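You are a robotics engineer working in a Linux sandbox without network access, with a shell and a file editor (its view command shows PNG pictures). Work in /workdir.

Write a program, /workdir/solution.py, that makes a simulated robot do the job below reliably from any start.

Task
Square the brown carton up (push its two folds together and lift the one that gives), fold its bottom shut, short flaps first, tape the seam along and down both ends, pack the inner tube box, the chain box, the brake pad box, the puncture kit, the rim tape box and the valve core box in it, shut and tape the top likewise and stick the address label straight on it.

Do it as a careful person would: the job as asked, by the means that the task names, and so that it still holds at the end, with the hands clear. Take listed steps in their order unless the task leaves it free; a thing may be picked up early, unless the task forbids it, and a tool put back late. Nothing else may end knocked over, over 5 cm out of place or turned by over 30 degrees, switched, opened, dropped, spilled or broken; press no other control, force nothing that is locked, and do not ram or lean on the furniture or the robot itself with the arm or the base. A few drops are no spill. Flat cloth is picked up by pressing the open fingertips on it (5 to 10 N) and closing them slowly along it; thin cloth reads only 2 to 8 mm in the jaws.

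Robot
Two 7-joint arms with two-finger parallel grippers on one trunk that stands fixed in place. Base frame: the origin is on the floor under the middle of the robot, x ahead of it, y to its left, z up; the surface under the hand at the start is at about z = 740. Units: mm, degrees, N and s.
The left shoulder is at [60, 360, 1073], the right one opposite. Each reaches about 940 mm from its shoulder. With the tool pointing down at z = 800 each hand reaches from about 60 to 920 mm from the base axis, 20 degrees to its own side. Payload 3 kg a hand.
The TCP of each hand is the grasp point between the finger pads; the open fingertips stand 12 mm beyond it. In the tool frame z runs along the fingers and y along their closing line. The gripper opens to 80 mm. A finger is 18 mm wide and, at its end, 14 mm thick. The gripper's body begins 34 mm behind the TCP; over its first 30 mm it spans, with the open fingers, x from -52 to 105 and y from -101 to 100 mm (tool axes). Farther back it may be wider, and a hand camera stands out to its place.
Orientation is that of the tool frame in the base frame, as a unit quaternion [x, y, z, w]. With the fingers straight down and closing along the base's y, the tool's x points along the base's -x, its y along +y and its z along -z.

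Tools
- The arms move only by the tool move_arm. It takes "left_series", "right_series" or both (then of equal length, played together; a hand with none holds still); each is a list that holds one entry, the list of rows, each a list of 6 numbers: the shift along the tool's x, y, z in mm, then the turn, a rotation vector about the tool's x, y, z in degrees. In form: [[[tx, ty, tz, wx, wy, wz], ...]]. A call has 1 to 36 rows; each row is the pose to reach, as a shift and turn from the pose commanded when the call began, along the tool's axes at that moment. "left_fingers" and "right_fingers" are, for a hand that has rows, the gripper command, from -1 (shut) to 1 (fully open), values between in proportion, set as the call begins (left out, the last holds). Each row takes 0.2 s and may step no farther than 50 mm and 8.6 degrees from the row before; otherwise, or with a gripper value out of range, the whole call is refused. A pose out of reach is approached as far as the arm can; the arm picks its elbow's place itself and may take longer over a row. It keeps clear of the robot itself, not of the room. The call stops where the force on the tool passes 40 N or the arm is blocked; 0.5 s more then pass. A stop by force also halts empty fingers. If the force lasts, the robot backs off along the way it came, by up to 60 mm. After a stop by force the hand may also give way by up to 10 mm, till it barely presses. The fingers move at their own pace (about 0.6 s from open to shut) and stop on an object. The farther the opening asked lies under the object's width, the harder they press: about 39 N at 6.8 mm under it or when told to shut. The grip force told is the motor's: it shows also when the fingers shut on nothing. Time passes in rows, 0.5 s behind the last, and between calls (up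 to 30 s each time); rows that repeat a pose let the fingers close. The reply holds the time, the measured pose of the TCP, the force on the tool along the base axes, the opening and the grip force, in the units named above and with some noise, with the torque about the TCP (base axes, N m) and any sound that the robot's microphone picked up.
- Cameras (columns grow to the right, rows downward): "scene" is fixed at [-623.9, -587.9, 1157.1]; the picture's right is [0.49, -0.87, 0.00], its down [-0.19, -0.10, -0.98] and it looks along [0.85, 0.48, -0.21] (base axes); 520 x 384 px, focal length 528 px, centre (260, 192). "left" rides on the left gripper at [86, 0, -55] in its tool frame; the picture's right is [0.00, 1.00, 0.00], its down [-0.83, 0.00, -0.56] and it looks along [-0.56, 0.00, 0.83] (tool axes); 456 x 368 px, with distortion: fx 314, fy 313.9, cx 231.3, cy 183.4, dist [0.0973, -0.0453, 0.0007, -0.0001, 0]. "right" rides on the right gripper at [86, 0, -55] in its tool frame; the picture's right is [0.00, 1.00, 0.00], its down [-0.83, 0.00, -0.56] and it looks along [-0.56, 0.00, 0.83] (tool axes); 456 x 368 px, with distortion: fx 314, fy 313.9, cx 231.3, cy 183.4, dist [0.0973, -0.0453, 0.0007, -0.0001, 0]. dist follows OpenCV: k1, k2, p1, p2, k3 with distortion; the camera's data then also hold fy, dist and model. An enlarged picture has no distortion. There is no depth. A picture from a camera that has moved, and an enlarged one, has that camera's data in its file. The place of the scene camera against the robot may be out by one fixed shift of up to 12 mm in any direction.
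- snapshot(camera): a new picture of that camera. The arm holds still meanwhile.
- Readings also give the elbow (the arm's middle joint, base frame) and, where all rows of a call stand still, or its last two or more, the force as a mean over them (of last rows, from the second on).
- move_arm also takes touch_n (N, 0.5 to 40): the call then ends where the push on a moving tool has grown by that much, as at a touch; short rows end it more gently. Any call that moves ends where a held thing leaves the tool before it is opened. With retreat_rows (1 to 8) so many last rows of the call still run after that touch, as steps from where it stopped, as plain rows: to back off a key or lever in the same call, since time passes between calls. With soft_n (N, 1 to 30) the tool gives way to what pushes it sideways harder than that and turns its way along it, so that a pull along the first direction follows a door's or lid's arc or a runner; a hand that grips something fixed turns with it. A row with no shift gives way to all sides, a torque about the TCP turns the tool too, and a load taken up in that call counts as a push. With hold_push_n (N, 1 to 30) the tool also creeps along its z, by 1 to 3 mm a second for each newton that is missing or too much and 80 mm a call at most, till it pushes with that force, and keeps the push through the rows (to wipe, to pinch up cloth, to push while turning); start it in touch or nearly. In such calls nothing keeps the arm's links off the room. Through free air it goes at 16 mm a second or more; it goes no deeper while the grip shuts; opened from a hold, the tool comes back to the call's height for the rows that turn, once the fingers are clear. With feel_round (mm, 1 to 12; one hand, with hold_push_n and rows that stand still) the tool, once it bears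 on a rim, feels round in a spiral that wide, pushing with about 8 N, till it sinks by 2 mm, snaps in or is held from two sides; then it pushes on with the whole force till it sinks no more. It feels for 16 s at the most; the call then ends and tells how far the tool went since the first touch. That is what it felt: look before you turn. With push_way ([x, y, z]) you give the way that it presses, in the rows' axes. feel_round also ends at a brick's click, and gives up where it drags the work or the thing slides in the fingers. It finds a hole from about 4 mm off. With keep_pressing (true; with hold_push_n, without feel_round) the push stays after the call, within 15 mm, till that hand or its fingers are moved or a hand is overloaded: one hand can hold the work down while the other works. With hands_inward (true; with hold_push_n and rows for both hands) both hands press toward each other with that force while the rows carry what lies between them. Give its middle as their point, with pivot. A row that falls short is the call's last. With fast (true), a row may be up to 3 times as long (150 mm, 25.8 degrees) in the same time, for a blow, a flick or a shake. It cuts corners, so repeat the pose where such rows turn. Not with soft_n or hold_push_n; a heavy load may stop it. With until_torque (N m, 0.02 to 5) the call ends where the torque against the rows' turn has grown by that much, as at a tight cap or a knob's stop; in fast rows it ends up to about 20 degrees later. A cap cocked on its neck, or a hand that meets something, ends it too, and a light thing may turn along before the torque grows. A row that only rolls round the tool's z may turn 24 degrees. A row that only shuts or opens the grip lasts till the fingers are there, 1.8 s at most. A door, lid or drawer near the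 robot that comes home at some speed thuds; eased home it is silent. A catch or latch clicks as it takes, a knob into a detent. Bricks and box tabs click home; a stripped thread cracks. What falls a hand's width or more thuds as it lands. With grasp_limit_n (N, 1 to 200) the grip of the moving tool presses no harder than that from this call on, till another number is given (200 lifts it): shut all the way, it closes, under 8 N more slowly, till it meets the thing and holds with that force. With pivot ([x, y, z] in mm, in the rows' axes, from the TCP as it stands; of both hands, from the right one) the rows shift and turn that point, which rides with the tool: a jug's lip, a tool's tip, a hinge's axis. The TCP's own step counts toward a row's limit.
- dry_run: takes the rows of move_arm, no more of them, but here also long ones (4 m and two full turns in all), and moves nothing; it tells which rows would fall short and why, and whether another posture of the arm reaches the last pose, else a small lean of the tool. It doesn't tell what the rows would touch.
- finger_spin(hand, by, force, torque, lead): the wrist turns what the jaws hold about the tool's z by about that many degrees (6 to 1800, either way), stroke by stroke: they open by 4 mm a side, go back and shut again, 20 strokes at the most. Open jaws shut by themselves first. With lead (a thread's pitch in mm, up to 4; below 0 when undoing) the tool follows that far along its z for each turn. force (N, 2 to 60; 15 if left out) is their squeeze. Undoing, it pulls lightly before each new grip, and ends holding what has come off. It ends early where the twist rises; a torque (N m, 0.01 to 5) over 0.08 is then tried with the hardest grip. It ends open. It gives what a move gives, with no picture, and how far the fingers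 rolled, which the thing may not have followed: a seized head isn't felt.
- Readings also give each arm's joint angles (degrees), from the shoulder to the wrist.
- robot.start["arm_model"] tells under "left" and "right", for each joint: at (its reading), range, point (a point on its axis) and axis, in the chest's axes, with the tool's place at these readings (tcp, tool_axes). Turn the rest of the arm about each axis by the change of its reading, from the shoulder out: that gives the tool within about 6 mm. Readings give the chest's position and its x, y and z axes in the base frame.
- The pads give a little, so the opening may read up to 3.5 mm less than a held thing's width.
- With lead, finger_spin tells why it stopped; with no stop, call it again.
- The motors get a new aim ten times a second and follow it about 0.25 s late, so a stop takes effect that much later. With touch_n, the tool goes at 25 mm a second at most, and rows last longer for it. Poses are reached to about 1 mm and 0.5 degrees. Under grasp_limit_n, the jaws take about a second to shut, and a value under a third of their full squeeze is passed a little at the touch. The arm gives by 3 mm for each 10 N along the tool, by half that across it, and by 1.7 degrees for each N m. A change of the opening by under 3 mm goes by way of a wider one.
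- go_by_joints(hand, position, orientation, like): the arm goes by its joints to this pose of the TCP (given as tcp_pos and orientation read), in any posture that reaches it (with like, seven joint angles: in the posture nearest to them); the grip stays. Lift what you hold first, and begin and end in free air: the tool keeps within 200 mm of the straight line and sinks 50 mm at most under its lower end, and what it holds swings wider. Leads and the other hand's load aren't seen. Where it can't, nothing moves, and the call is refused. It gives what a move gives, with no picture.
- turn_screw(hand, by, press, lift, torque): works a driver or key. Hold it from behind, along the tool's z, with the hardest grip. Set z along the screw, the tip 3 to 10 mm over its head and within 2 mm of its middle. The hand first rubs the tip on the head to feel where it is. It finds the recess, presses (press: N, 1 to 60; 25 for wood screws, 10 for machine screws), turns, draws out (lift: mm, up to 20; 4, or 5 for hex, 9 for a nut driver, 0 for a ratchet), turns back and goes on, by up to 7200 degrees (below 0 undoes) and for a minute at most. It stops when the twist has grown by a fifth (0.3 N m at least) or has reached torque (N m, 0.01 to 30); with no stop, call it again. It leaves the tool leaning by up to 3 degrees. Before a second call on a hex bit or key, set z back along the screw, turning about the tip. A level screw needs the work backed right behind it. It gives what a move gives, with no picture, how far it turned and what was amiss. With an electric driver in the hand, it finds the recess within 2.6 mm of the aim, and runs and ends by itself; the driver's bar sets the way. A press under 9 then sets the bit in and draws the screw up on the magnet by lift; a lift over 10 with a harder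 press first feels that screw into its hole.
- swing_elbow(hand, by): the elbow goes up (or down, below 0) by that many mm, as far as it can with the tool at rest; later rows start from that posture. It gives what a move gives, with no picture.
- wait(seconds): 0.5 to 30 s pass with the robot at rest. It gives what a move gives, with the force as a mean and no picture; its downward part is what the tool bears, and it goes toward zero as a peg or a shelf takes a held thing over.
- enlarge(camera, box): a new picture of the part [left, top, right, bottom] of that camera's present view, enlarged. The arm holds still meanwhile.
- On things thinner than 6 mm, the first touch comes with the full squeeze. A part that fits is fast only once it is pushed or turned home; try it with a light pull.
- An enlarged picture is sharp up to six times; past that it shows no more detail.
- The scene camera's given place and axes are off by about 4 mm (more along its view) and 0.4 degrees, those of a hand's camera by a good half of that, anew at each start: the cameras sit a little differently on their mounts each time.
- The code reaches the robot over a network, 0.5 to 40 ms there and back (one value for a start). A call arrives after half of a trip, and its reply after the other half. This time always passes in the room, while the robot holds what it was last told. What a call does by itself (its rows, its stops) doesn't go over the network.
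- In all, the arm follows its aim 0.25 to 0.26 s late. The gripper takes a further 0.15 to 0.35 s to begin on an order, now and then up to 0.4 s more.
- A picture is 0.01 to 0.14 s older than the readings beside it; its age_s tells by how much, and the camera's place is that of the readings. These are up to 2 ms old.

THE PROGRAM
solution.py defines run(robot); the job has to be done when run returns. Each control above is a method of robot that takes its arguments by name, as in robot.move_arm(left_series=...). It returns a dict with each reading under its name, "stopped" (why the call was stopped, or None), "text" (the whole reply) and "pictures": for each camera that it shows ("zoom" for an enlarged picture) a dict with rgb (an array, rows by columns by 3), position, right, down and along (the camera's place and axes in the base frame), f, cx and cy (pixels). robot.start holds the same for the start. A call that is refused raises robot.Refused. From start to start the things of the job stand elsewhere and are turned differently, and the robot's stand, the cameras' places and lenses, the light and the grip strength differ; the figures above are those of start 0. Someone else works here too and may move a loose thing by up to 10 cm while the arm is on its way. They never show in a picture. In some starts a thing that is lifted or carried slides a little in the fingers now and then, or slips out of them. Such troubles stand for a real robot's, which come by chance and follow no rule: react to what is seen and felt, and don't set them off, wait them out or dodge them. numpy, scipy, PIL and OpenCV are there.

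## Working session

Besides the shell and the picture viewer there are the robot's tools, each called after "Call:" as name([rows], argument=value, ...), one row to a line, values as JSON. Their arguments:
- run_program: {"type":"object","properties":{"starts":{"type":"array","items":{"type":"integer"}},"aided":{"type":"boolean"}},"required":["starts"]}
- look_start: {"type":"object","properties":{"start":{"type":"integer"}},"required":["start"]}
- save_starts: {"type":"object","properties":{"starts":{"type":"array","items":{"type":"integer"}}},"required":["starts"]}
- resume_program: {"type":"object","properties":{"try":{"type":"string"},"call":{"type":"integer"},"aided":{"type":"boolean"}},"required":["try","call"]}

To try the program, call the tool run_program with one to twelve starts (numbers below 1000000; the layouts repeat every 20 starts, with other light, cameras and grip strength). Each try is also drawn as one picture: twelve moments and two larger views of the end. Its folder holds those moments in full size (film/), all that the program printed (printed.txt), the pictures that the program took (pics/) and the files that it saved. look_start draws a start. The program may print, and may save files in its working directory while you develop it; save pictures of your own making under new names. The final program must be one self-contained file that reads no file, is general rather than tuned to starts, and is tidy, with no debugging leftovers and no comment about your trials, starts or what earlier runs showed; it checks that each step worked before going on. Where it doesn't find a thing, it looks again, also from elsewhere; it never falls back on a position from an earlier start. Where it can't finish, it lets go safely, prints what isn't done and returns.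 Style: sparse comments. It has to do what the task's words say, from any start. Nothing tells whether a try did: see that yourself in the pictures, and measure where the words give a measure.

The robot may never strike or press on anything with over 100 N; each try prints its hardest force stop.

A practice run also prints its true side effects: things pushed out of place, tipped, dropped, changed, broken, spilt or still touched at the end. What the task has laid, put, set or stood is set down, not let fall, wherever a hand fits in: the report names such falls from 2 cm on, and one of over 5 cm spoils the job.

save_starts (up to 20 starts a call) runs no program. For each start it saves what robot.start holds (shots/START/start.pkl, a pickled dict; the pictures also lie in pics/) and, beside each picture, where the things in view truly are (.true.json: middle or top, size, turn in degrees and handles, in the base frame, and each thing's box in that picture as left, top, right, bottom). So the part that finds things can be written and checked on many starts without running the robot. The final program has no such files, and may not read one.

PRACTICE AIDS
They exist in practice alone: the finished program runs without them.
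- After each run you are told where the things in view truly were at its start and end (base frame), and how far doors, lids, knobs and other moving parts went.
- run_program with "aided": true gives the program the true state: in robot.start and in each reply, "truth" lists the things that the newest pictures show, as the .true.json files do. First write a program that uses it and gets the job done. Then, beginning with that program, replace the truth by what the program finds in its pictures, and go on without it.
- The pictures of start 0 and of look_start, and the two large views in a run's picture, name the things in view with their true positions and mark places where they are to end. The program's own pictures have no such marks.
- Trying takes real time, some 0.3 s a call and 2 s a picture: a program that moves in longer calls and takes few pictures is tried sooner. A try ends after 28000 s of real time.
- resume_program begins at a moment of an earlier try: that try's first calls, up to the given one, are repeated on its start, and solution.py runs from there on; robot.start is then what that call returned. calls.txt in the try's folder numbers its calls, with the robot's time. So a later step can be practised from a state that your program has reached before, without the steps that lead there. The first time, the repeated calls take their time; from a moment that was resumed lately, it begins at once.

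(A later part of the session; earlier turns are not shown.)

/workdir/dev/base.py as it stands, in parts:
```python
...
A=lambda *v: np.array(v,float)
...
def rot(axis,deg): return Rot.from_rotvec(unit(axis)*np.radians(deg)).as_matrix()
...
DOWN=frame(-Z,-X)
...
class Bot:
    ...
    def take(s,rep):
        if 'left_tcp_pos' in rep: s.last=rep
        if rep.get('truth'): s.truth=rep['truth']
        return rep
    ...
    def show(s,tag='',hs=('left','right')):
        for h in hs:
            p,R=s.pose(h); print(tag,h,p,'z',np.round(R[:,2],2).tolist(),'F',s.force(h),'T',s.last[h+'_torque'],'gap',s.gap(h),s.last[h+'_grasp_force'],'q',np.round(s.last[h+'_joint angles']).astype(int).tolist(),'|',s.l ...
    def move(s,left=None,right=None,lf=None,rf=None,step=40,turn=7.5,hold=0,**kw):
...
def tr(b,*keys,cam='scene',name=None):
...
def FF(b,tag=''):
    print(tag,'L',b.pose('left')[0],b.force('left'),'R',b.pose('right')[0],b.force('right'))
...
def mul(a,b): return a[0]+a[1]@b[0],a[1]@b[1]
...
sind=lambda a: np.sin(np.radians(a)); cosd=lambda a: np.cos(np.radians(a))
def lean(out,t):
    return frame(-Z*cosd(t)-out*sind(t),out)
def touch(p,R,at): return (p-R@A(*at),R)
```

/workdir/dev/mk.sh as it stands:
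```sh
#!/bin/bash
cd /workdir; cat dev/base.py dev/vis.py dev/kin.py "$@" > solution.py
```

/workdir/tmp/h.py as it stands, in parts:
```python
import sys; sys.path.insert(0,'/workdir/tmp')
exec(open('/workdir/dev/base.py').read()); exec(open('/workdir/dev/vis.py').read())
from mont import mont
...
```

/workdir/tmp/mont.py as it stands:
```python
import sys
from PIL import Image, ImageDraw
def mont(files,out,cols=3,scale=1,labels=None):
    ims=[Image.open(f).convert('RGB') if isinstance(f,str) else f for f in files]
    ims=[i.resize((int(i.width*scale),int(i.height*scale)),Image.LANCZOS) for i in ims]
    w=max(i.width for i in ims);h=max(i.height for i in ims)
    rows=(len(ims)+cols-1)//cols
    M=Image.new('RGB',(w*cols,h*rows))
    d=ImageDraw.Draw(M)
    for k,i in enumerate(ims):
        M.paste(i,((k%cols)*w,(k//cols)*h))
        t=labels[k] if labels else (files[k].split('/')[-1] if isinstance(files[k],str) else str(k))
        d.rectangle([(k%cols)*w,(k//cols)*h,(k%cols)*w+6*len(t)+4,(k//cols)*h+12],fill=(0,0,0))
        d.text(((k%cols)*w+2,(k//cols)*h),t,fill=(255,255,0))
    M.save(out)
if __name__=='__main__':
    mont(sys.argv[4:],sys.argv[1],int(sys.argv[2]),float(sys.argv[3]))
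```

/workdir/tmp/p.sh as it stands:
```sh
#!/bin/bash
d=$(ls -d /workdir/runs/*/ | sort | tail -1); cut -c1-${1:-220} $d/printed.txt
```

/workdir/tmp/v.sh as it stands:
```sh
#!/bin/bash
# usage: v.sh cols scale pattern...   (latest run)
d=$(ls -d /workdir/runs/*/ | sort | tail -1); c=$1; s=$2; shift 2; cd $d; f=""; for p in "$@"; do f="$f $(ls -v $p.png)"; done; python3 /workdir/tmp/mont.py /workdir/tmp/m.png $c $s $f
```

Call:
run_program(starts=[2], aided=true)

```text
start 2: the program ran to its end; ended at 68 s after 44 calls; force stops 0; side effects: none; picture: runs/018_start2/film.png
truly, at the start (base frame, mm): brown carton middle [423.0, 100.0, 742.0], turned -90.0 degrees; inner tube box middle [420.0, 412.0, 761.0], turned 117.0 degrees; brown carton inside top [378.0, 100.0, 818.0], turned -90.0 degrees; chain box middle [314.0, 415.0, 754.0], turned 84.0 degrees; brake pad box middle [600.0, 31.0, 755.0], turned -131.0 degrees; puncture kit middle [638.0, 167.0, 751.0], turned -103.0 degrees; rim tape box middle [671.0, 353.0, 752.0], turned 77.0 degrees; valve core box middle [512.0, 381.0, 752.0], turned -127.0 degrees; address label middle [423.0, -410.0, 815.0], turned -90.0 degrees; brown carton back top flap middle [512.0, -50.0, 751.0], turned to 0.0 degrees (shut 90.0, open 0.0); brown carton back wall middle [423.0, -50.0, 751.0], turned to 178.0 degrees (shut 90.0, open 0.0); brown carton back bottom flap middle [334.0, -50.0, 751.0], turned to 0.0 degrees (shut 90.0, open 0.0); brown carton front top flap middle [512.0, 100.0, 742.0], turned to 0.0 degrees (shut 90.0, open 0.0); red tape gun middle [452.0, -254.0, 769.0], turned 0.0 degrees; brown carton left top flap middle [508.0, 135.0, 748.0], turned to 0.0 degrees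 (shut 90.0, open 0.0); brown carton left wall middle [423.0, 135.0, 748.0], turned to 2.0 degrees (shut 90.0, open 0.0)
truly, at the end (base frame, mm): brown carton middle [425.0, 13.0, 742.0], turned -90.0 degrees; inner tube box middle [420.0, 412.0, 761.0], turned 117.0 degrees; brown carton inside top [380.0, 13.0, 818.0], turned -90.0 degrees; chain box middle [314.0, 415.0, 754.0], turned 84.0 degrees; brake pad box middle [600.0, 31.0, 755.0], turned -131.0 degrees; puncture kit middle [638.0, 167.0, 751.0], turned -103.0 degrees; rim tape box middle [671.0, 353.0, 752.0], turned 77.0 degrees; valve core box middle [512.0, 381.0, 752.0], turned -127.0 degrees; address label middle [423.0, -410.0, 815.0], turned -90.0 degrees; brown carton back wall middle [425.0, -117.0, 820.0], turned to 150.3 degrees (shut 90.0, open 0.0); brown carton back bottom flap middle [336.0, -117.0, 820.0], turned to -0.0 degrees (shut 90.0, open 0.0); brown carton back top flap middle [514.0, -117.0, 820.0], turned to 0.0 degrees (shut 90.0, open 0.0); brown carton right bottom flap middle [340.0, -163.0, 779.0], turned to -0.0 degrees (shut 90.0, open 0.0); red tape gun middle [452.0, -255.0, 769.0], turned 0.0 degrees; brown carton left wall middle [425.0, 59.0, 783.0], turned to 29.7 degrees (shut 90.0, open 0.0); brown carton left bottom flap middle [340.0, 59.0, 783.0], turned to 0.0 degrees (shut 90.0, open 0.0)
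truly, parts that move: brown carton back top flap turns from 90 (shut) to 0 (open) degrees: 0 at the start, 0 to 0 on the way, 0 at the end; brown carton back wall turns from 90 (shut) to 0 (open) degrees: 178 at the start, 107.7 to 178 on the way, 150.3 at the end; brown carton back bottom flap turns from 90 (shut) to 0 (open) degrees: 0 at the start, 0 to 0 on the way, -0 at the end; brown carton front top flap turns from 90 (shut) to 0 (open) degrees: 0 at the start, 0 to 0.1 on the way, 0.1 at the end; brown carton left top flap turns from 90 (shut) to 0 (open) degrees: 0 at the start, 0 to 0 on the way, 0 at the end; brown carton left wall turns from 90 (shut) to 0 (open) degrees: 2 at the start, 2 to 72.3 on the way, 29.7 at the end; brown carton left bottom flap turns from 90 (shut) to 0 (open) degrees: 0 at the start, 0 to 0 on the way, 0 at the end; brown carton front bottom flap turns from 90 (shut) to 0 (open) degrees: 0 at the start, 0 to 0.2 on the way, 0.2 at the end
0.3]
    C[424.0, 50.0, 744.0] y-90.0 t1 btf=0 bw=129 fbf=0.1 ftf=0 lbf=0 ltf=0 lw=51 rbf=-0
70 L [409.8 161.  758.1] [ 0.  15.7 10.7] R [ 402.9 -130.6  901.3] [  0.6 -13.2   0.8]
    C[424.0, 33.0, 748.0] y-90.0 t3 btf=0 bw=122.5 fbf=0.1 ftf=0 lbf=0 ltf=0 lw=57.5 rbf=-0
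85 L [411.9 145.7 762.1] [ 1.  23.1 18.9] R [ 403.3 -127.2  908.9] [ -0.4 -14.2   0.8]
    C[425.0, 5.0, 745.0] y-91.0 t2 btf=0 bw=107.7 fbf=0.1 ftf=0 lbf=0 ltf=0 lw=72.3 rbf=-0
press L [408.2 139.7 754.3] [-0.5 -0.2 -1.1] R [ 402.8 -119.9  902.2] [-0.2  0.2 -0.2]
    C[425.0, 13.0, 742.0] y-90.0 t0 btf=0 bw=150.3 fbf=0.2 ftf=0.1 lbf=0 ltf=0 lw=29.7 rbf=-0
press L [409.3 149.3 754.3] [-0.3 -0.7 -0.1] R [ 402.6 -118.5  902.2] [ 0.7 -0.3  0.3]
    C[425.0, 13.0, 742.0] y-90.0 t0 btf=0 bw=150.3 fbf=0.2 ftf=0.1 lbf=0 ltf=0 lw=29.7 rbf=-0
100 L [ 407.3  165.6 1004.4] [-0.2  0.4  0.2] R [403.3 -92.2 901.4] [0.4 0.3 0.6]
    C[425.0, 13.0, 742.0] y-90.0 t0 bbf=-0 btf=0 bw=150.3 fbf=0.2 lbf=0 lw=29.7 rbf=-0
110 L [ 407.3  165.6 1004.3] [-0.8  0.8  0.6] R [403.6 -66.9 894.6] [-1.   0.  -1.6]
    C[425.0, 13.0, 742.0] y-90.0 t0 bbf=-0 btf=0 bw=150.3 fbf=0.2 lbf=0 lw=29.7 rbf=-0
120 L [ 407.3  165.6 1004.3] [-0.1 -0.9 -0.2] R [403.5 -42.7 883.9] [ 0.   0.  -0.8]
    C[425.0, 13.0, 742.0] y-90.0 t0 bbf=-0 btf=0 bw=150.3 fbf=0.2 lbf=0 lw=29.7 rbf=-0
130 L [ 407.3  165.6 1004.4] [ 0.   0.3 -0.9] R [402.7 -20.9 868.9] [-0.1  0.   0.1]
    C[425.0, 13.0, 742.0] y-90.0 t0 bbf=-0 btf=0 bw=150.3 fbf=0.2 lbf=0 ltf=0 lw=29.7
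120 L [ 407.3  165.6 1004.4] [-1.1 -0.7 -0.6] R [402.9 -44.9 886.9] [ 0.3 -0.4  1. ]
    C[425.0, 13.0, 742.0] y-90.0 t0 bbf=-0 btf=0 bw=150.3 fbf=0.2 lbf=0 lw=29.7 rbf=-0
110 L [ 407.2  165.5 1004.4] [ 0.1 -0.2  0.3] R [402.9 -69.1 897.7] [-0.1 -0.2 -0.2]
    C[425.0, 13.0, 742.0] y-90.0 t0 bbf=-0 btf=0 bw=150.3 fbf=0.2 lbf=0 lw=29.7 rbf=-0
100 L [ 407.3  165.6 1004.4] [0.1 1.1 0.5] R [402.9 -94.1 903.9] [-0.7  0.2  0. ]
    C[425.0, 13.0, 742.0] y-90.0 t0 bbf=-0 btf=0 bw=150.3 fbf=0.2 lbf=0 lw=29.7 rbf=-0
90 L [ 407.3  165.6 1004.4] [-0.4 -0.6 -0.9] R [ 402.8 -120.   907.2] [-0.1  0.3  0.7]
    C[425.0, 13.0, 742.0] y-90.0 t0 bbf=-0 btf=0 bw=150.3 fbf=0.2 lw=29.7 rbf=-0
80 L [ 407.3  165.6 1004.4] [-0.5 -1.2 -0.2] R [ 402.9 -123.1  905.3] [1.1 0.6 0.6]
    C[425.0, 13.0, 742.0] y-90.0 t0 bbf=-0 btf=0 bw=150.3 fbf=0.2 lw=29.7 rbf=-0
    C[425.0, 13.0, 742.0] y-90.0 t0 bbf=-0 btf=0 bw=150.3 lbf=0 lw=29.7 rbf=-0
    C[425.0, 13.0, 742.0] y-90.0 t0 bbf=-0 btf=0 bw=150.3 lbf=0 lw=29.7 rbf=-0
```

```bash
cd /workdir; tmp/p.sh 130 | head -10; tmp/v.sh 3 1 a40 a55 a70 a85 b0 d
```

```text
 L [407.9 217.5 754.3] [-0.9 16.9  1.7] R [ 403.6 -141.5  764.8] [ -0.6 -15.3   2.8]
    C[423.0, 99.0, 742.0] y-90.0 t0 bbf=0 btf=0 bw=178 fbf=0 ftf=0 lbf=0 ltf=0 lw=2
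8 L [407.4 217.  754.3] [ 0.3 18.4  2.5] R [ 403.9 -140.6  779.4] [  1.1 -16.7   0.8]
    C[423.0, 99.0, 742.0] y-90.0 t0 bbf=0 btf=0 bw=172.3 fbf=0 ftf=0 lbf=0 ltf=0 lw=7.7
20 L [407.8 211.6 754.1] [0.6 8.9 0.3] R [ 403.1 -140.2  810.1] [-0.2 -8.7  1.4]
    C[423.0, 92.0, 742.0] y-90.0 t0 bbf=0 btf=0 bw=160.3 fbf=0 lbf=0 ltf=0 lw=19.7
40 L [407.9 189.8 754.2] [-0.5  5.8 -1.5] R [ 403.1 -136.3  855.9] [ 0.4 -5.5  2.8]
    C[423.0, 70.0, 742.0] y-90.0 t0 btf=0 bw=139.6 fbf=0.1 ftf=0 lbf=0 ltf=0 lw=40.4 rbf=-0
55 L [408.5 170.9 755.1] [0.2 8.5 2.2] R [ 403.3 -133.1  882.9] [ 0.3 -6.7  0.3]
    C[424.0, 50.0, 744.0] y-90.0 t1 btf=0 bw=129 fbf=0.1 ftf=0 lbf=0 ltf=0 lw=51 rbf=-0
```

View /workdir/tmp/m.png

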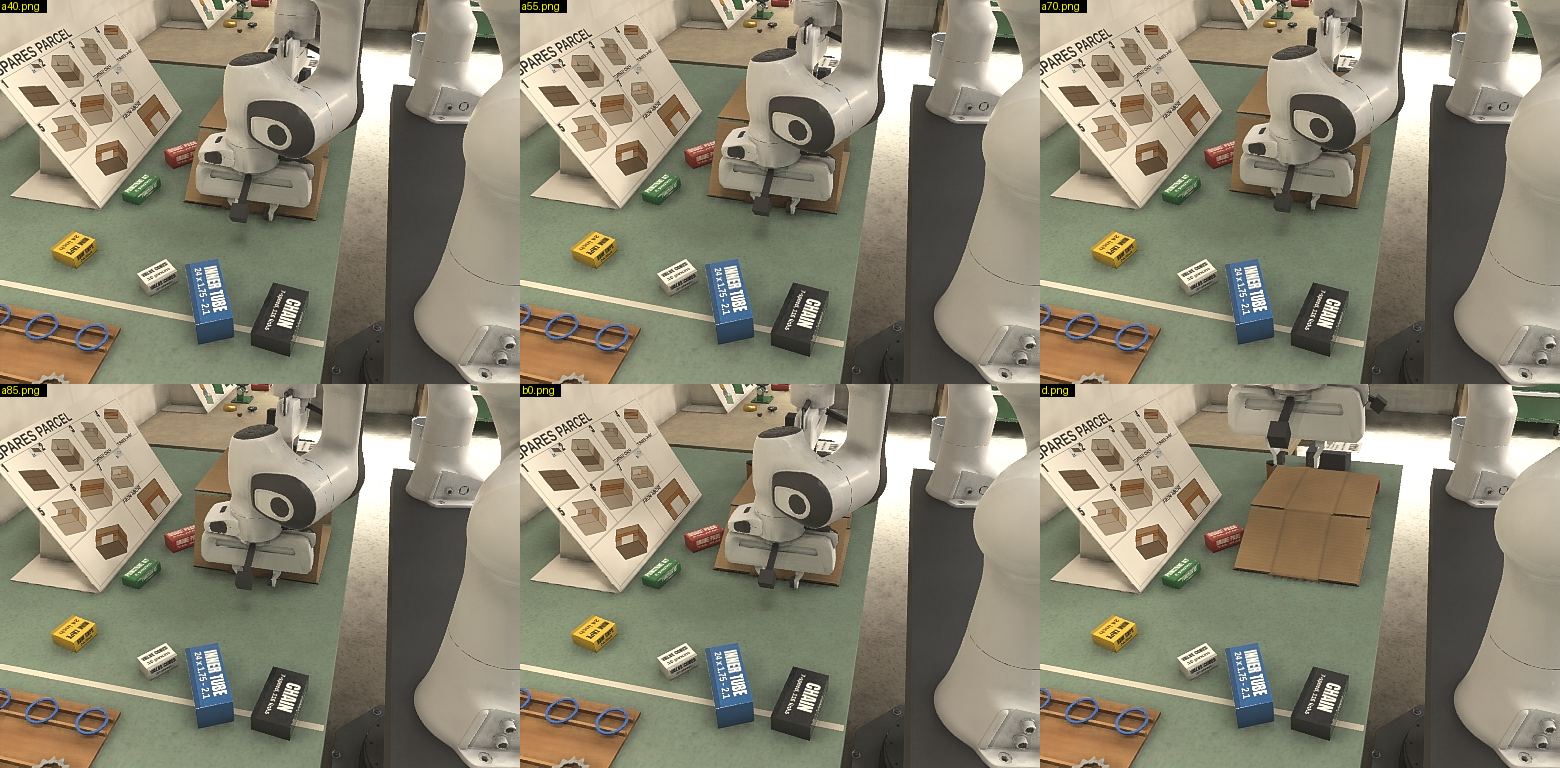

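```bash
cd /workdir; cat >> dev/base.py <<'E'
import builtins
_log=open('log.txt','w')
def print(*a,**k): builtins.print(*a,**k,file=_log,flush=True)
E
cat > tmp/p.sh <<'E'
#!/bin/bash
d=$(ls -d /workdir/runs/*/ | sort | tail -1); cut -c1-${1:-220} $d/log.txt
E
sed -i "s#^exec(open('/workdir/dev/base.py').read());#exec(open('/workdir/dev/base.py').read().split('import builtins')[0]);#" tmp/h.py
cat > dev/sq.py <<'E'
def square(b,F,over=132):
    def hinge(th): return np.interp(th,[0,40,90,135],[-110,-125,-120,-120])
    def L(th,ph,pre=0,dz=0):
        t=np.clip(th-ph-44,0,60)
        return mul(F,touch(A(-15,hinge(th)+220*cosd(ph)+3.5*sind(min(th,90))-pre,2.5+220*sind(ph)+dz),lean(Y,t),(-9,0,12)))
    def R(th,ph,pre=0,dz=0):
        return mul(F,touch(A(-20,hinge(th)-150*cosd(th-ph)+pre,4.6+150*sind(th-ph)+dz),rot(X,10+ph)@DOWN,(0,-20,12)))
    b.move(left=L(2,0,-6,110),right=R(2,0,-6,110),lf=40,rf=40)
    b.move(left=L(2,0,-6,8),right=R(2,0,-6,8),step=20)
    b.move(left=L(2,0,-6),right=R(2,0,-6),step=4,hold=2)
    b.move(left=L(2,0,7),right=R(2,0,7),step=2,hold=2); FF(b); tr(b)
    pre=lambda th: np.interp(th,[8,20,60,90],[7,3.5,2,1])
    phi=lambda th: np.interp(th,[35,60,80,100,135],[0,17,28,35,42])
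    for ths in ((4,6,8,11,14,17,20,25,30,35),(40,45,50,55,60),(65,70,75,80),(85,90,95,100),(105,110,115),(120,125,over)):
        b.move(left=[L(t,phi(t),pre(t)) for t in ths],right=[R(t,phi(t),pre(t)) for t in ths],step=8,hold=2); FF(b,ths[-1]); tr(b,name='a%d'%ths[-1])
    for t,ph in ((122,30),(112,22),(102,14),(95,8),(88,5)):
        b.move(left=L(t,ph,1),right=R(t,ph,1),step=8,hold=2); FF(b,t); tr(b,name='b%d'%t)
    b.move(left=L(88,5,-25,10),right=R(88,5,-20,20),step=8)
    b.move(left=L(88,5,-40,200),right=R(88,5,-20,100)); tr(b,name='d')
E
cat > dev/e1.py <<'E'
def run(robot):
    b=Bot(robot)
    square(b,(A(423,100,740),np.eye(3)))
    b.take(robot.wait(seconds=20)); tr(b)
E
dev/mk.sh dev/sq.py dev/e1.py
```

```text
(no output)
```

Call:
run_program(starts=[2], aided=true)

```text
start 2: the program ran to its end; ended at 56 s after 32 calls; force stops 0; side effects: none; picture: runs/019_start2/film.png
truly, at the start (base frame, mm): brown carton middle [423.0, 100.0, 742.0], turned -90.0 degrees; inner tube box middle [420.0, 412.0, 761.0], turned 117.0 degrees; brown carton inside top [378.0, 100.0, 818.0], turned -90.0 degrees; chain box middle [314.0, 415.0, 754.0], turned 84.0 degrees; brake pad box middle [600.0, 31.0, 755.0], turned -131.0 degrees; puncture kit middle [638.0, 167.0, 751.0], turned -103.0 degrees; rim tape box middle [671.0, 353.0, 752.0], turned 77.0 degrees; valve core box middle [512.0, 381.0, 752.0], turned -127.0 degrees; address label middle [423.0, -410.0, 815.0], turned -90.0 degrees; brown carton back top flap middle [512.0, -50.0, 751.0], turned to 0.0 degrees (shut 90.0, open 0.0); brown carton back wall middle [423.0, -50.0, 751.0], turned to 178.0 degrees (shut 90.0, open 0.0); brown carton back bottom flap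 middle [334.0, -50.0, 751.0], turned to 0.0 degrees (shut 90.0, open 0.0); brown carton front top flap middle [512.0, 100.0, 742.0], turned to 0.0 degrees (shut 90.0, open 0.0); red tape gun middle [452.0, -254.0, 769.0], turned 0.0 degrees; brown carton left top flap middle [508.0, 135.0, 748.0], turned to 0.0 degrees (shut 90.0, open 0.0); brown carton left wall middle [423.0, 135.0, 748.0], turned to 2.0 degrees (shut 90.0, open 0.0)
truly, at the end (base frame, mm): brown carton middle [423.0, 89.0, 742.0], turned -90.0 degrees; inner tube box middle [423.0, 415.0, 761.0], turned 120.0 degrees; chain box middle [314.0, 415.0, 754.0], turned 84.0 degrees; brake pad box middle [600.0, 31.0, 755.0], turned -131.0 degrees; puncture kit middle [638.0, 167.0, 751.0], turned -103.0 degrees; rim tape box middle [671.0, 353.0, 752.0], turned 77.0 degrees; valve core box middle [512.0, 381.0, 752.0], turned -127.0 degrees; address label middle [423.0, -410.0, 815.0], turned -90.0 degrees; brown carton back wall middle [423.0, 50.0, 890.0], turned to 105.4 degrees (shut 90.0, open 0.0); brown carton left wall middle [423.0, 181.0, 817.0], turned to 74.6 degrees (shut 90.0, open 0.0); brown carton back bottom flap middle [334.0, 49.0, 890.0], turned to 0.0 degrees (shut 90.0, open 0.0); brown carton left bottom flap middle [338.0, 181.0, 817.0], turned to 0.0 degrees (shut 90.0, open 0.0); brown carton back top flap middle [512.0, 50.0, 890.0], turned to 0.0 degrees (shut 90.0, open 0.0); brown carton left top flap middle [508.0, 181.0, 817.0], turned to 0.0 degrees (shut 90.0, open 0.0); brown carton right wall middle [423.0, -42.0, 816.0], turned to 74.6 degrees (shut 90.0, open 0.0); brown carton right bottom flap middle [338.0, -42.0, 815.0], turned to -0.0 degrees (shut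 90.0, open 0.0)
truly, parts that move: brown carton back top flap turns from 90 (shut) to 0 (open) degrees: 0 at the start, 0 to 0 on the way, 0 at the end; brown carton back wall turns from 90 (shut) to 0 (open) degrees: 178 at the start, 47.7 to 178 on the way, 105.4 at the end; brown carton back bottom flap turns from 90 (shut) to 0 (open) degrees: 0 at the start, 0 to 0 on the way, 0 at the end; brown carton front top flap turns from 90 (shut) to 0 (open) degrees: 0 at the start, 0 to 0 on the way, 0 at the end; brown carton left top flap turns from 90 (shut) to 0 (open) degrees: 0 at the start, 0 to 0 on the way, 0 at the end; brown carton left wall turns from 90 (shut) to 0 (open) degrees: 2 at the start, 2 to 132.3 on the way, 74.6 at the end; brown carton left bottom flap turns from 90 (shut) to 0 (open) degrees: 0 at the start, 0 to 0 on the way, 0 at the end; brown carton front bottom flap turns from 90 (shut) to 0 (open) degrees: 0 at the start, 0 to 0 on the way, 0 at the end
```

```bash
cd /workdir; tmp/p.sh 130 | sed 's/ [a-z][bt]f=[-0-9.]*//g' | paste - -; tmp/v.sh 3 .7 a60 a100 a132 b112 b88 d
```

```text
 L [407.8 216.8 754.6] [-0.6 18.   2. ] R [ 403.4 -142.   764.9] [  0.1 -15.8   2.5]	    C[423.0, 99.0, 742.0] y-90.0 t0 bw=178 lw=2
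35 L [407.4 207.5 754.5] [ 0.1  5.3 -0.4] R [ 403.7 -126.8  845.8] [-0.1 -5.5  0.8]	    C[423.0, 87.0, 742.0] y-90.0 t0 bw=144.8 lw=35.2
60 L [408.1 198.5 818.3] [ 0.5  3.2 -0.3] R [ 403.7 -119.   866.6] [ 0.  -1.8 -0.3]	    C[423.0, 83.0, 774.0] y-90.0 t17 bw=119.9 lw=60.1
80 L [408.1 185.8 856.5] [ 0.   1.4 -0.6] R [ 403.  -103.9  884.3] [-0.7 -2.1 -0.8]	    C[423.0, 78.0, 794.0] y-90.0 t28 bw=99.9 lw=80.1
100 L [408.1 175.3 876.7] [-0.3  1.6 -0.3] R [403.2 -77.  903.3] [ 0.5 -1.6  0.2]	    C[423.0, 72.0, 805.0] y-90.0 t35 bw=80.1 lw=99.9
115 L [409.2 169.7 883.1] [0.6 1.4 0.9] R [402.  -49.  914.1] [ 0.6 -1.7  0.2]	    C[423.0, 69.0, 810.0] y-91.0 t38 bw=64.9 lw=115.1
132 L [408.4 162.6 889.7] [-0.7  2.3  0.9] R [403.3 -15.  917.8] [ 0.2 -1.1  0.9]	    C[423.0, 65.0, 814.0] y-91.0 t42 bw=47.7 lw=132.3
122 L [408.  188.2 853.1] [-0.2  1.8 -0.7] R [403.7  -6.3 916.5] [-0.7 -1.   0.5]	    C[423.0, 78.0, 796.0] y-90.0 t30 bw=57.6 lw=122.4
112 L [407.5 200.9 825.4] [ 0.3  0.9 -0.4] R [403.1  -8.6 915.5] [-0.3  0.2  2.8]	    C[423.0, 84.0, 782.0] y-90.0 t22 bw=67.9 lw=112.1
102 L [409.2 210.6 797.4] [-0.3  0.1 -0.5] R [403.  -11.7 913.4] [ 0.3 -0.2  1.4]	    C[423.0, 88.0, 768.0] y-91.0 t14 bw=78.2 lw=101.8
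95 L [408.4 215.8 776. ] [-0.4  1.3 -0.9] R [403.4 -12.6 911.8] [-0.6 -0.5  1.2]	    C[423.0, 90.0, 757.0] y-90.0 t8 bw=85.5 lw=94.5
88 L [408.  216.1 766. ] [0.3 0.5 0. ] R [403.6 -21.3 910.3] [-0.1  0.  -0.2]	    C[423.0, 89.0, 742.0] y-90.0 t0 bw=96.5 lw=83.5
    C[423.0, 89.0, 742.0] y-90.0 t0 bw=105.4 lw=74.6 rw=74.6	    C[423.0, 89.0, 742.0] y-90.0 t0 bw=105.4 lw=74.6 rw=74.6
```

View /workdir/tmp/m.png

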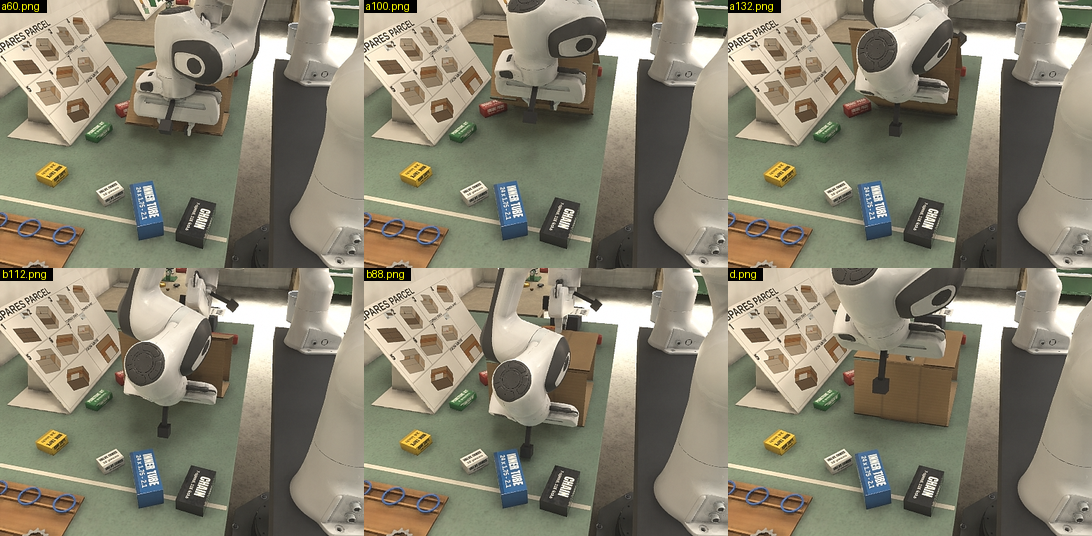

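```bash
cd /workdir; cat > dev/sq.py <<'E'
def square(b,F,over=150):
    def L(th,ph,hy,pre=0,dz=0):
        t=np.clip(th-ph-48,0,70)
        return mul(F,touch(A(-15,hy+220*cosd(ph)+3.5*sind(min(th,90))-pre,2.5+220*sind(ph)+dz),lean(Y,t),(-9,0,12)))
    def R(th,ph,hy,pre=0,dz=0):
        return mul(F,touch(A(-20,hy-150*cosd(th-ph)+pre,4.6+150*sind(th-ph)+dz),rot(X,10+ph)@DOWN,(0,-20,12)))
    b.move(left=L(2,0,-110,-6,110),right=R(2,0,-110,-6,110),lf=40,rf=40)
    b.move(left=L(2,0,-110,-6,8),right=R(2,0,-110,-6,8),step=20)
    b.move(left=L(2,0,-110,-6),right=R(2,0,-110,-6),step=4,hold=2)
    b.move(left=L(2,0,-110,7),right=R(2,0,-110,7),step=2,hold=2)
    def S(th): return th,np.interp(th,[35,60,80,100,130,160],[0,17,28,35,42,40]),np.interp(th,[0,40,100,130],[-110,-135,-190,-210]),np.interp(th,[8,20,60,90],[7,3.5,2,1])
    for ths in ((4,6,8,11,14,17,20,25,30,35),range(40,101,5),list(range(105,over,5))+[over]):
        b.move(left=[L(*S(t)) for t in ths],right=[R(*S(t)) for t in ths],step=10,hold=2); FF(b,ths[-1]); tr(b,name='a%d'%ths[-1])
    P=[(140,34,-210,1),(130,28,-212,1),(120,21,-214,1),(110,14,-216,1),(101,8,-218,1)]
    b.move(left=[L(*p) for p in P],right=[R(*p) for p in P],step=10,hold=2); FF(b); tr(b,name='b')
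    b.move(left=L(92,5,-220,-8),right=R(92,5,-220,-12,8),step=4)
    b.move(left=L(92,5,-220,-12,100),right=R(92,5,-220,-30,40)); tr(b,name='d')
def turn1(b,C,goal):
    w0=-35
    def H(s,pre,dz=0): return touch(A(0,s*(113.5-pre),38+dz),rot(Y,w0)@lean(s*Y,50),(-9,0,12))
    def both(Ts,pre,dz=0,**kw):
        return b.move(left=[mul(T,H(1,pre,dz)) for T in Ts],right=[mul(T,H(-1,pre,dz)) for T in Ts],**kw)
    both([C],-25,60,lf=50,rf=50); both([C],-20); both([C],2.2,step=5,hold=2); FF(b,'sq'); tr(b,name='t0')
    end=(goal[0]+A(0,0,126.5),goal[1]@rot(Y,90))
    P0=mul(C,(A(0,0,38),np.eye(3)))[0]; P1=mul(end,(A(0,0,38),np.eye(3)))[0]
    Ts=[(C[0]+70*Z,C[1])]
    for k in np.linspace(0,1,13)[1:]:
        R=C[1]@Rot.from_rotvec(k*Rot.from_matrix(C[1].T@end[1]).as_rotvec()).as_matrix()
        p=P0+(P1-P0)*k; p[2]=P0[2]+70
        Ts.append((p-R@A(0,0,38),R))
    both(Ts,2.2,step=25); FF(b,'turned'); tr(b,name='t1')
    both([(end[0]+6*Z,end[1])],2.2,step=20); both([end],2.2,step=3,hold=2); FF(b,'down')
    both([end],-15,step=6)
    b.move(left=(b.cmd['left'][0]+A(0,30,130),b.cmd['left'][1]),right=(b.cmd['right'][0]+A(0,-30,130),b.cmd['right'][1])); tr(b,name='t2')
    b.show()
E
cat > dev/e1.py <<'E'
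def run(robot):
    b=Bot(robot)
    square(b,(A(423,100,740),np.eye(3)))
    turn1(b,(A(423,-10,818.5),np.eye(3)),(A(400,20,740),np.eye(3)))
    print([t for t in b.truth if 'carton' in t['name']])
E
dev/mk.sh dev/sq.py dev/e1.py
```

```text
(no output)
```

Call:
run_program(starts=[2], aided=true)

```text
start 2: the program ran to its end; ended at 43 s after 26 calls; force stops 1, the hardest at 47 N; side effects: none; picture: runs/020_start2/film.png
truly, at the start (base frame, mm): brown carton middle [423.0, 100.0, 742.0], turned -90.0 degrees; inner tube box middle [420.0, 412.0, 761.0], turned 117.0 degrees; brown carton inside top [378.0, 100.0, 818.0], turned -90.0 degrees; chain box middle [314.0, 415.0, 754.0], turned 84.0 degrees; brake pad box middle [600.0, 31.0, 755.0], turned -131.0 degrees; puncture kit middle [638.0, 167.0, 751.0], turned -103.0 degrees; rim tape box middle [671.0, 353.0, 752.0], turned 77.0 degrees; valve core box middle [512.0, 381.0, 752.0], turned -127.0 degrees; address label middle [423.0, -410.0, 815.0], turned -90.0 degrees; brown carton back top flap middle [512.0, -50.0, 751.0], turned to 0.0 degrees (shut 90.0, open 0.0); brown carton back wall middle [423.0, -50.0, 751.0], turned to 178.0 degrees (shut 90.0, open 0.0); brown carton back bottom flap middle [334.0, -50.0, 751.0], turned to 0.0 degrees (shut 90.0, open 0.0); brown carton front top flap middle [512.0, 100.0, 742.0], turned to 0.0 degrees (shut 90.0, open 0.0); red tape gun middle [452.0, -254.0, 769.0], turned 0.0 degrees; brown carton left top flap middle [508.0, 135.0, 748.0], turned to 0.0 degrees (shut 90.0, open 0.0); brown carton left wall middle [423.0, 135.0, 748.0], turned to 2.0 degrees (shut 90.0, open 0.0)
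truly, at the end (base frame, mm): brown carton middle [324.0, 22.0, 866.0], turned -89.0 degrees; inner tube box middle [420.0, 412.0, 761.0], turned 117.0 degrees; chain box middle [314.0, 415.0, 754.0], turned 84.0 degrees; brake pad box middle [600.0, 31.0, 755.0], turned -131.0 degrees; puncture kit middle [638.0, 167.0, 751.0], turned -103.0 degrees; rim tape box middle [671.0, 353.0, 752.0], turned 77.0 degrees; valve core box middle [512.0, 381.0, 752.0], turned -127.0 degrees; brown carton left bottom flap middle [400.0, 132.0, 951.0], turned to 0.0 degrees (shut 90.0, open 0.0); brown carton right bottom flap middle [402.0, -91.0, 951.0], turned to -0.0 degrees (shut 90.0, open 0.0); brown carton right wall middle [402.0, -91.0, 866.0], turned to 88.3 degrees (shut 90.0, open 0.0); brown carton left wall middle [400.0, 132.0, 866.0], turned to 88.3 degrees (shut 90.0, open 0.0); brown carton back bottom flap middle [478.0, 19.0, 955.0], turned to 0.0 degrees (shut 90.0, open 0.0); brown carton front bottom flap middle [324.0, 22.0, 955.0], turned to 0.0 degrees (shut 90.0, open 0.0); brown carton back wall middle [478.0, 19.0, 866.0], turned to 91.7 degrees (shut 90.0, open 0.0); brown carton right top flap middle [402.0, -91.0, 782.0], turned to -0.0 degrees (shut 90.0, open 0.0); brown carton left top flap middle [400.0, 132.0, 782.0], turned to 0.0 degrees (shut 90.0, open 0.0)
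truly, parts that move: brown carton back top flap turns from 90 (shut) to 0 (open) degrees: 0 at the start, 0 to 0 on the way, 0 at the end; brown carton back wall turns from 90 (shut) to 0 (open) degrees: 178 at the start, 45 to 178 on the way, 91.7 at the end; brown carton back bottom flap turns from 90 (shut) to 0 (open) degrees: 0 at the start, 0 to 0 on the way, 0 at the end; brown carton front top flap turns from 90 (shut) to 0 (open) degrees: 0 at the start, 0 to 0.3 on the way, 0.3 at the end; brown carton left top flap turns from 90 (shut) to 0 (open) degrees: 0 at the start, 0 to 0 on the way, 0 at the end; brown carton left wall turns from 90 (shut) to 0 (open) degrees: 2 at the start, 2 to 135 on the way, 88.3 at the end; brown carton left bottom flap turns from 90 (shut) to 0 (open) degrees: 0 at the start, 0 to 0 on the way, 0 at the end; brown carton front bottom flap turns from 90 (shut) to 0 (open) degrees: 0 at the start, 0 to 0 on the way, 0 at the end
```

```bash
cd /workdir; tmp/p.sh 200 | head -n -1; tmp/v.sh 3 .7 a150 b d t0 t1 t2; tail -3 runs/020*/calls.txt | cut -c1-150
```

```text
35 L [406.9 197.8 754.7] [-0.2  6.3 -1.8] R [ 403.5 -136.   846.2] [-1.1 -7.1  2.2]
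    C[423.0, 78.0, 742.0] y-90.0 t0 btf=0 bw=144.5 fbf=0 lbf=0 ltf=0 lw=35.5 rbf=-0
100 L [408.8 105.2 877.8] [0.9 0.5 0.3] R [ 402.7 -146.9  902.6] [ 0.8 -1.8  0.1]
    C[423.0, 3.0, 805.0] y-91.0 t35 bbf=0 btf=0 bw=80.2 fbf=0 ftf=0 lbf=0 ltf=0 lw=99.8 rbf=-0
STOP stopped in row 14 (right hand): the force on the tool passed its limit at 47 N (the readings are from after the stop); the commanded pose is now the measured one
150 L [409.7  86.8 882.6] [ 0.   3.5 -1.3] R [406.4 -82.1 917.6] [ 0.7 -2.8  0.1]
    C[424.0, -13.0, 812.0] y-90.0 t40 bbf=0 btf=0 bw=45 fbf=0 ftf=0 lbf=0 ltf=0 lw=135 rbf=-0
 L [407.5 116.3 775.7] [-0.2  0.4 -0.6] R [402.5 -94.5 912.5] [-0.6  0.   0.7]
    C[422.0, -9.0, 757.0] y-90.0 t8 bbf=0 btf=0 bw=78.9 fbf=0 lbf=0 ltf=0 lw=101.1 rbf=-0
    C[421.0, -13.0, 742.0] y-90.0 t0 bbf=0 btf=0 bw=97.1 fbf=0 ftf=0 lbf=0 ltf=0 lw=82.9 rbf=-0
sq L [422.3 118.  857.1] [-0.9  6.4 -0.2] R [ 422.9 -139.3  856.9] [ 0.  -7.6  0. ]
    C[422.0, -8.0, 742.0] y-89.0 t0 bbf=0 btf=0 bw=91.5 ftf=0.3 lbf=0 ltf=0 lw=88.5 rbf=-0
turned L [438.4 148.  928.4] [-1.2  5.2 -0.1] R [ 438.2 -109.3  927.2] [-0.6 -6.3  0.2]
    C[323.0, 21.0, 927.0] y-90.0 t89 bbf=0 btf=0 bw=91.1 ftf=0.3 lbf=0 ltf=0 lw=88.9 rbf=-0 rw=88.9
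down L [438.5 148.  867.6] [-0.7  7.5  0.4] R [ 439.5 -109.1  867.2] [ 0.1 -7.2  1.3]
    C[324.0, 22.0, 866.0] y-89.0 t90 bbf=0 bw=91.7 fbf=0 lbf=0 ltf=0 lw=88.3 rbf=-0 rw=88.3
 left [438.6 192.8 999. ] z [-0.52, -0.77, -0.37] F [-0.4  0.3  0.4] T [-0.01, 0.06, 0.02] gap 50.2 0.0 q [11, 6, -11, 132, 51, 94, -86] | None
 right [ 438.  -156.3  997.2] z [-0.52, 0.77, -0.36] F [-0.1  0.9 -0.6] T [-0.03, 0.01, 0.01] gap 50.1 0.0 q [42, 8, -38, 132, 57, 95, -86] | None
24 41.9 s move_arm
25 43.2 s move_arm
26 43.2 s snapshot
```

View /workdir/tmp/m.png

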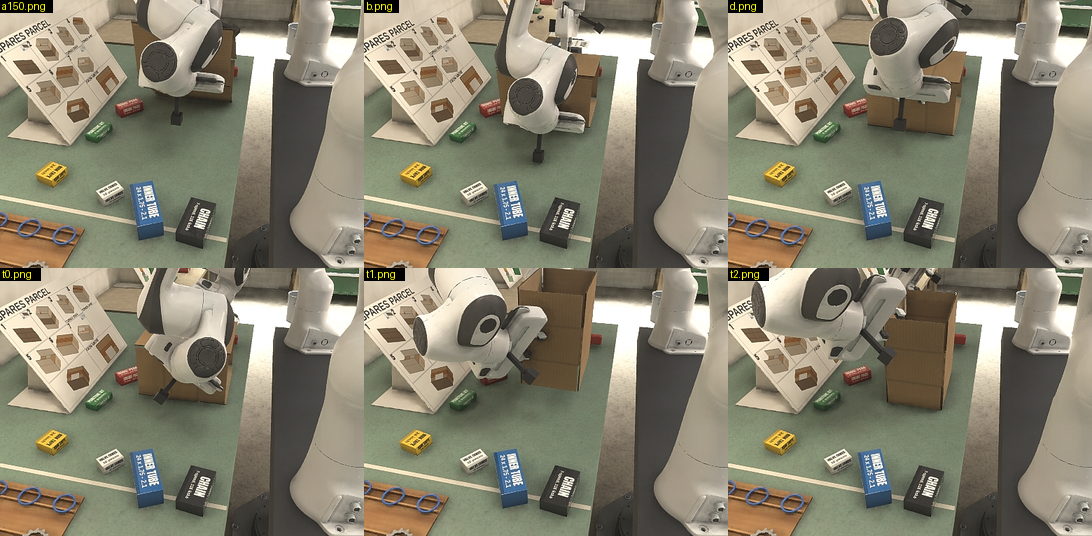

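```bash
cd /workdir; sed -i 's/over=150/over=134/' dev/sq.py; cat >> dev/base.py <<'E'
def rest(R,pts,p,n):
    q=np.array(pts,float)@R.T; m=q.mean(0)
    return p-m+n*(m@n-(q@n).min()),R
def tip_pts(y0,y1): return [(x,y,12) for x in(-9,9) for y in(y0,y1)]
E
cat > dev/e1.py <<'E'
def run(robot):
    b=Bot(robot)
    C=(A(401,20.5,740),rot(Z,1))
    def H(s,al,r=40,off=0):
        n=s*Y*cosd(al)+Z*sind(al); d=-s*Y*sind(al)+Z*cosd(al)
        return mul(C,rest(rot(X,-15*s)@DOWN,tip_pts(-s*40,-s*54),A(0,s*110,173)+r*d+(3.5+off)*n,n))
    b.move(left=H(1,0,120,60),right=H(-1,0,120,60),lf=80,rf=80)
    b.move(left=H(1,0,45,20),right=H(-1,0,45,20)); tr(b,name='f0')
    for top in (45,90,110,125,135):
        al=list(range(0 if top==45 else 20,top,10))+[top]
        b.move(left=[H(1,a) for a in al],right=[H(-1,a) for a in al],step=10,hold=4); FF(b,top); tr(b,name='f%d'%top)
        al=list(range(top,9,-10))
        b.move(left=[H(1,a) for a in al],right=[H(-1,a) for a in al],step=10,hold=4); tr(b)
    b.move(left=H(1,0,120,60),right=H(-1,0,120,60)); tr(b,name='g')
    b.take(robot.wait(seconds=30)); tr(b)
E
dev/mk.sh dev/sq.py dev/e1.py
```

```text
(no output)
```

Call:
resume_program(try="020_start2", call=26, aided=true)

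```text
start 2: the program ran to its end; ended at 113 s after 27 calls; force stops 2, the hardest at 48 N; side effects: none; picture: runs/021_start2/film.png
truly, at the start (base frame, mm): brown carton middle [423.0, 100.0, 742.0], turned -90.0 degrees; inner tube box middle [420.0, 412.0, 761.0], turned 117.0 degrees; brown carton inside top [378.0, 100.0, 818.0], turned -90.0 degrees; chain box middle [314.0, 415.0, 754.0], turned 84.0 degrees; brake pad box middle [600.0, 31.0, 755.0], turned -131.0 degrees; puncture kit middle [638.0, 167.0, 751.0], turned -103.0 degrees; rim tape box middle [671.0, 353.0, 752.0], turned 77.0 degrees; valve core box middle [512.0, 381.0, 752.0], turned -127.0 degrees; address label middle [423.0, -410.0, 815.0], turned -90.0 degrees; brown carton back top flap middle [512.0, -50.0, 751.0], turned to 0.0 degrees (shut 90.0, open 0.0); brown carton back wall middle [423.0, -50.0, 751.0], turned to 178.0 degrees (shut 90.0, open 0.0); brown carton back bottom flap middle [334.0, -50.0, 751.0], turned to 0.0 degrees (shut 90.0, open 0.0); brown carton front top flap middle [512.0, 100.0, 742.0], turned to 0.0 degrees (shut 90.0, open 0.0); red tape gun middle [452.0, -254.0, 769.0], turned 0.0 degrees; brown carton left top flap middle [508.0, 135.0, 748.0], turned to 0.0 degrees (shut 90.0, open 0.0); brown carton left wall middle [423.0, 135.0, 748.0], turned to 2.0 degrees (shut 90.0, open 0.0)
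truly, at the end (base frame, mm): brown carton middle [306.0, 16.0, 742.0], turned -86.0 degrees; inner tube box middle [420.0, 412.0, 761.0], turned 117.0 degrees; chain box middle [314.0, 415.0, 754.0], turned 84.0 degrees; brake pad box middle [600.0, 31.0, 755.0], turned -131.0 degrees; puncture kit middle [638.0, 167.0, 751.0], turned -103.0 degrees; rim tape box middle [671.0, 353.0, 752.0], turned 77.0 degrees; valve core box middle [512.0, 381.0, 752.0], turned -127.0 degrees; address label middle [423.0, -410.0, 815.0], turned -90.0 degrees; brown carton right top flap middle [401.0, -101.0, 817.0], turned to -0.0 degrees (shut 90.0, open 0.0); brown carton left top flap middle [383.0, 122.0, 818.0], turned to 0.0 degrees (shut 90.0, open 0.0); brown carton back top flap middle [397.0, -1.0, 892.0], turned to 1.5 degrees (shut 90.0, open 0.0); brown carton right wall middle [316.0, -108.0, 817.0], turned to 80.7 degrees (shut 90.0, open 0.0); brown carton back wall middle [308.0, -8.0, 894.0], turned to 99.3 degrees (shut 90.0, open 0.0); brown carton left wall middle [298.0, 115.0, 818.0], turned to 80.7 degrees (shut 90.0, open 0.0); red tape gun middle [452.0, -254.0, 769.0], turned 0.0 degrees; brown carton right bottom flap middle [231.0, -114.0, 817.0], turned to 0.0 degrees (shut 90.0, open 0.0)
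truly, parts that move: brown carton back top flap turns from 90 (shut) to 0 (open) degrees: 0 at the start, 0 to 8.1 on the way, 1.5 at the end; brown carton back wall turns from 90 (shut) to 0 (open) degrees: 178 at the start, 45 to 178 on the way, 99.3 at the end; brown carton back bottom flap turns from 90 (shut) to 0 (open) degrees: 0 at the start, 0 to 0.2 on the way, 0.2 at the end; brown carton front top flap turns from 90 (shut) to 0 (open) degrees: 0 at the start, 0 to 1.3 on the way, 1.2 at the end; brown carton left top flap turns from 90 (shut) to 0 (open) degrees: 0 at the start, 0 to 0 on the way, 0 at the end; brown carton left wall turns from 90 (shut) to 0 (open) degrees: 2 at the start, 2 to 135 on the way, 80.7 at the end; brown carton left bottom flap turns from 90 (shut) to 0 (open) degrees: 0 at the start, 0 to 0 on the way, -0 at the end; brown carton front bottom flap turns from 90 (shut) to 0 (open) degrees: 0 at the start, 0 to 0 on the way, 0 at the end
```

```bash
cd /workdir; tmp/p.sh 200; tmp/v.sh 3 .7 f0 f45 f90 f110 f135 g; tail -1 runs/021*/calls.txt | cut -c1-150
```

```text
    C[306.0, 16.0, 742.0] y-86.0 t0 bbf=0.2 btf=0.2 bw=98.3 ltf=0 lw=81.7 rbf=0 rtf=-0
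45 L [397.9 156.1 943.9] [-0.4  0.5 -0.1] R [ 403.1 -113.9  946. ] [ 0.3 -0.1 -0.2]
    C[306.0, 16.0, 742.0] y-86.0 t0 bbf=0.2 btf=0.2 bw=98.3 lbf=-0 ltf=0 lw=81.7 rbf=0 rtf=-0
    C[306.0, 16.0, 742.0] y-86.0 t0 bbf=0.2 btf=0.2 bw=98.3 ltf=0 lw=81.7 rbf=0 rtf=-0
90 L [397.9 139.5 915.9] [-0.5  0.3  0.6] R [402.7 -96.8 918.9] [ 0.6  0.8 -1.1]
    C[306.0, 16.0, 742.0] y-86.0 t0 bbf=0.2 btf=0.2 bw=98.3 ftf=1.2 ltf=0 lw=81.7 rbf=0 rtf=-0
    C[306.0, 16.0, 742.0] y-86.0 t0 bbf=0.2 btf=0.2 bw=98.3 ltf=0 lw=81.7 rbf=0 rtf=-0
110 L [398.3 139.3 905.2] [ 0.  -0.2  0.2] R [402.6 -97.3 906.6] [-0.5 -0.2 -0.1]
    C[306.0, 16.0, 742.0] y-86.0 t0 bbf=0.2 btf=0.2 bw=98.3 ftf=1.2 ltf=0 lw=81.7 rbf=0 rtf=-0
    C[306.0, 16.0, 742.0] y-86.0 t0 bbf=0.2 btf=0.2 bw=98.3 ltf=0 lw=81.7 rbf=0 rtf=-0
125 L [397.5 141.7 895.9] [1.  0.6 0.8] R [402.7 -99.7 896.4] [ 0.2  0.4 -0.2]
    C[306.0, 16.0, 742.0] y-86.0 t0 btf=1.3 bw=98.1 ftf=1.2 lbf=-0 ltf=0 lw=81.9 rbf=0 rtf=-0
    C[306.0, 16.0, 742.0] y-86.0 t0 bbf=0.2 btf=1.3 bw=98.1 ltf=0 lw=81.9 rbf=0 rtf=-0
135 L [397.7 143.4 890.7] [ 0.3 -1.7  2.3] R [ 404.  -101.6  891.6] [1.6 1.  3.4]
    C[306.0, 16.0, 742.0] y-86.0 t0 bbf=0.2 btf=8.1 bw=98.6 ftf=1.2 lbf=-0 ltf=0 lw=81.4 rbf=0
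    C[306.0, 16.0, 742.0] y-86.0 t0 bbf=0.2 btf=1.5 bw=99.3 ltf=0 lw=80.7 rbf=0 rtf=-0
    C[306.0, 16.0, 742.0] y-86.0 t0 bbf=0.2 btf=1.5 bw=99.3 ltf=0 lw=80.7 rbf=0 rtf=-0
    C[306.0, 16.0, 742.0] y-86.0 t0 bbf=0.2 btf=1.5 bw=99.3 ltf=0 lw=80.7 rbf=0 rtf=-0
53 112.9 s snapshot
```

View /workdir/tmp/m.png

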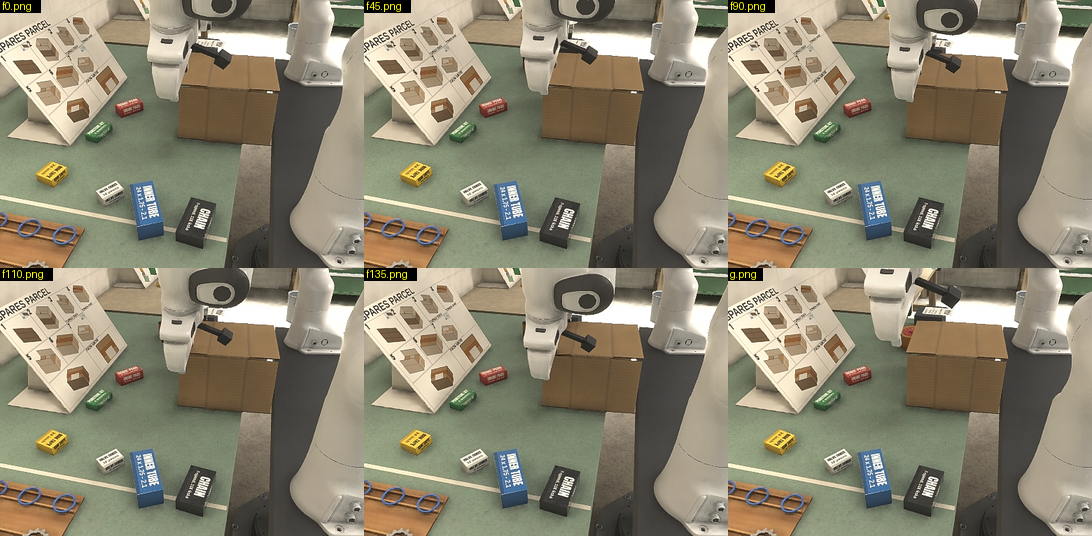

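```bash
cd /workdir; python3 - <<'E'
s=open('dev/e1.py').read()
s=s.replace("    b.move(left=H(1,0,120,60),right=H(-1,0,120,60),lf=80,rf=80)\n","    b.move(left=(b.cmd['left'][0]+A(0,20,90),b.cmd['left'][1]),right=(b.cmd['right'][0]+A(0,-20,90),b.cmd['right'][1]))\n    b.move(left=H(1,0,160,50),right=H(-1,0,160,50),lf=80,rf=80)\n")
open('dev/e1.py','w').write(s)
E
dev/mk.sh dev/sq.py dev/e1.py
```

```text
(no output)
```

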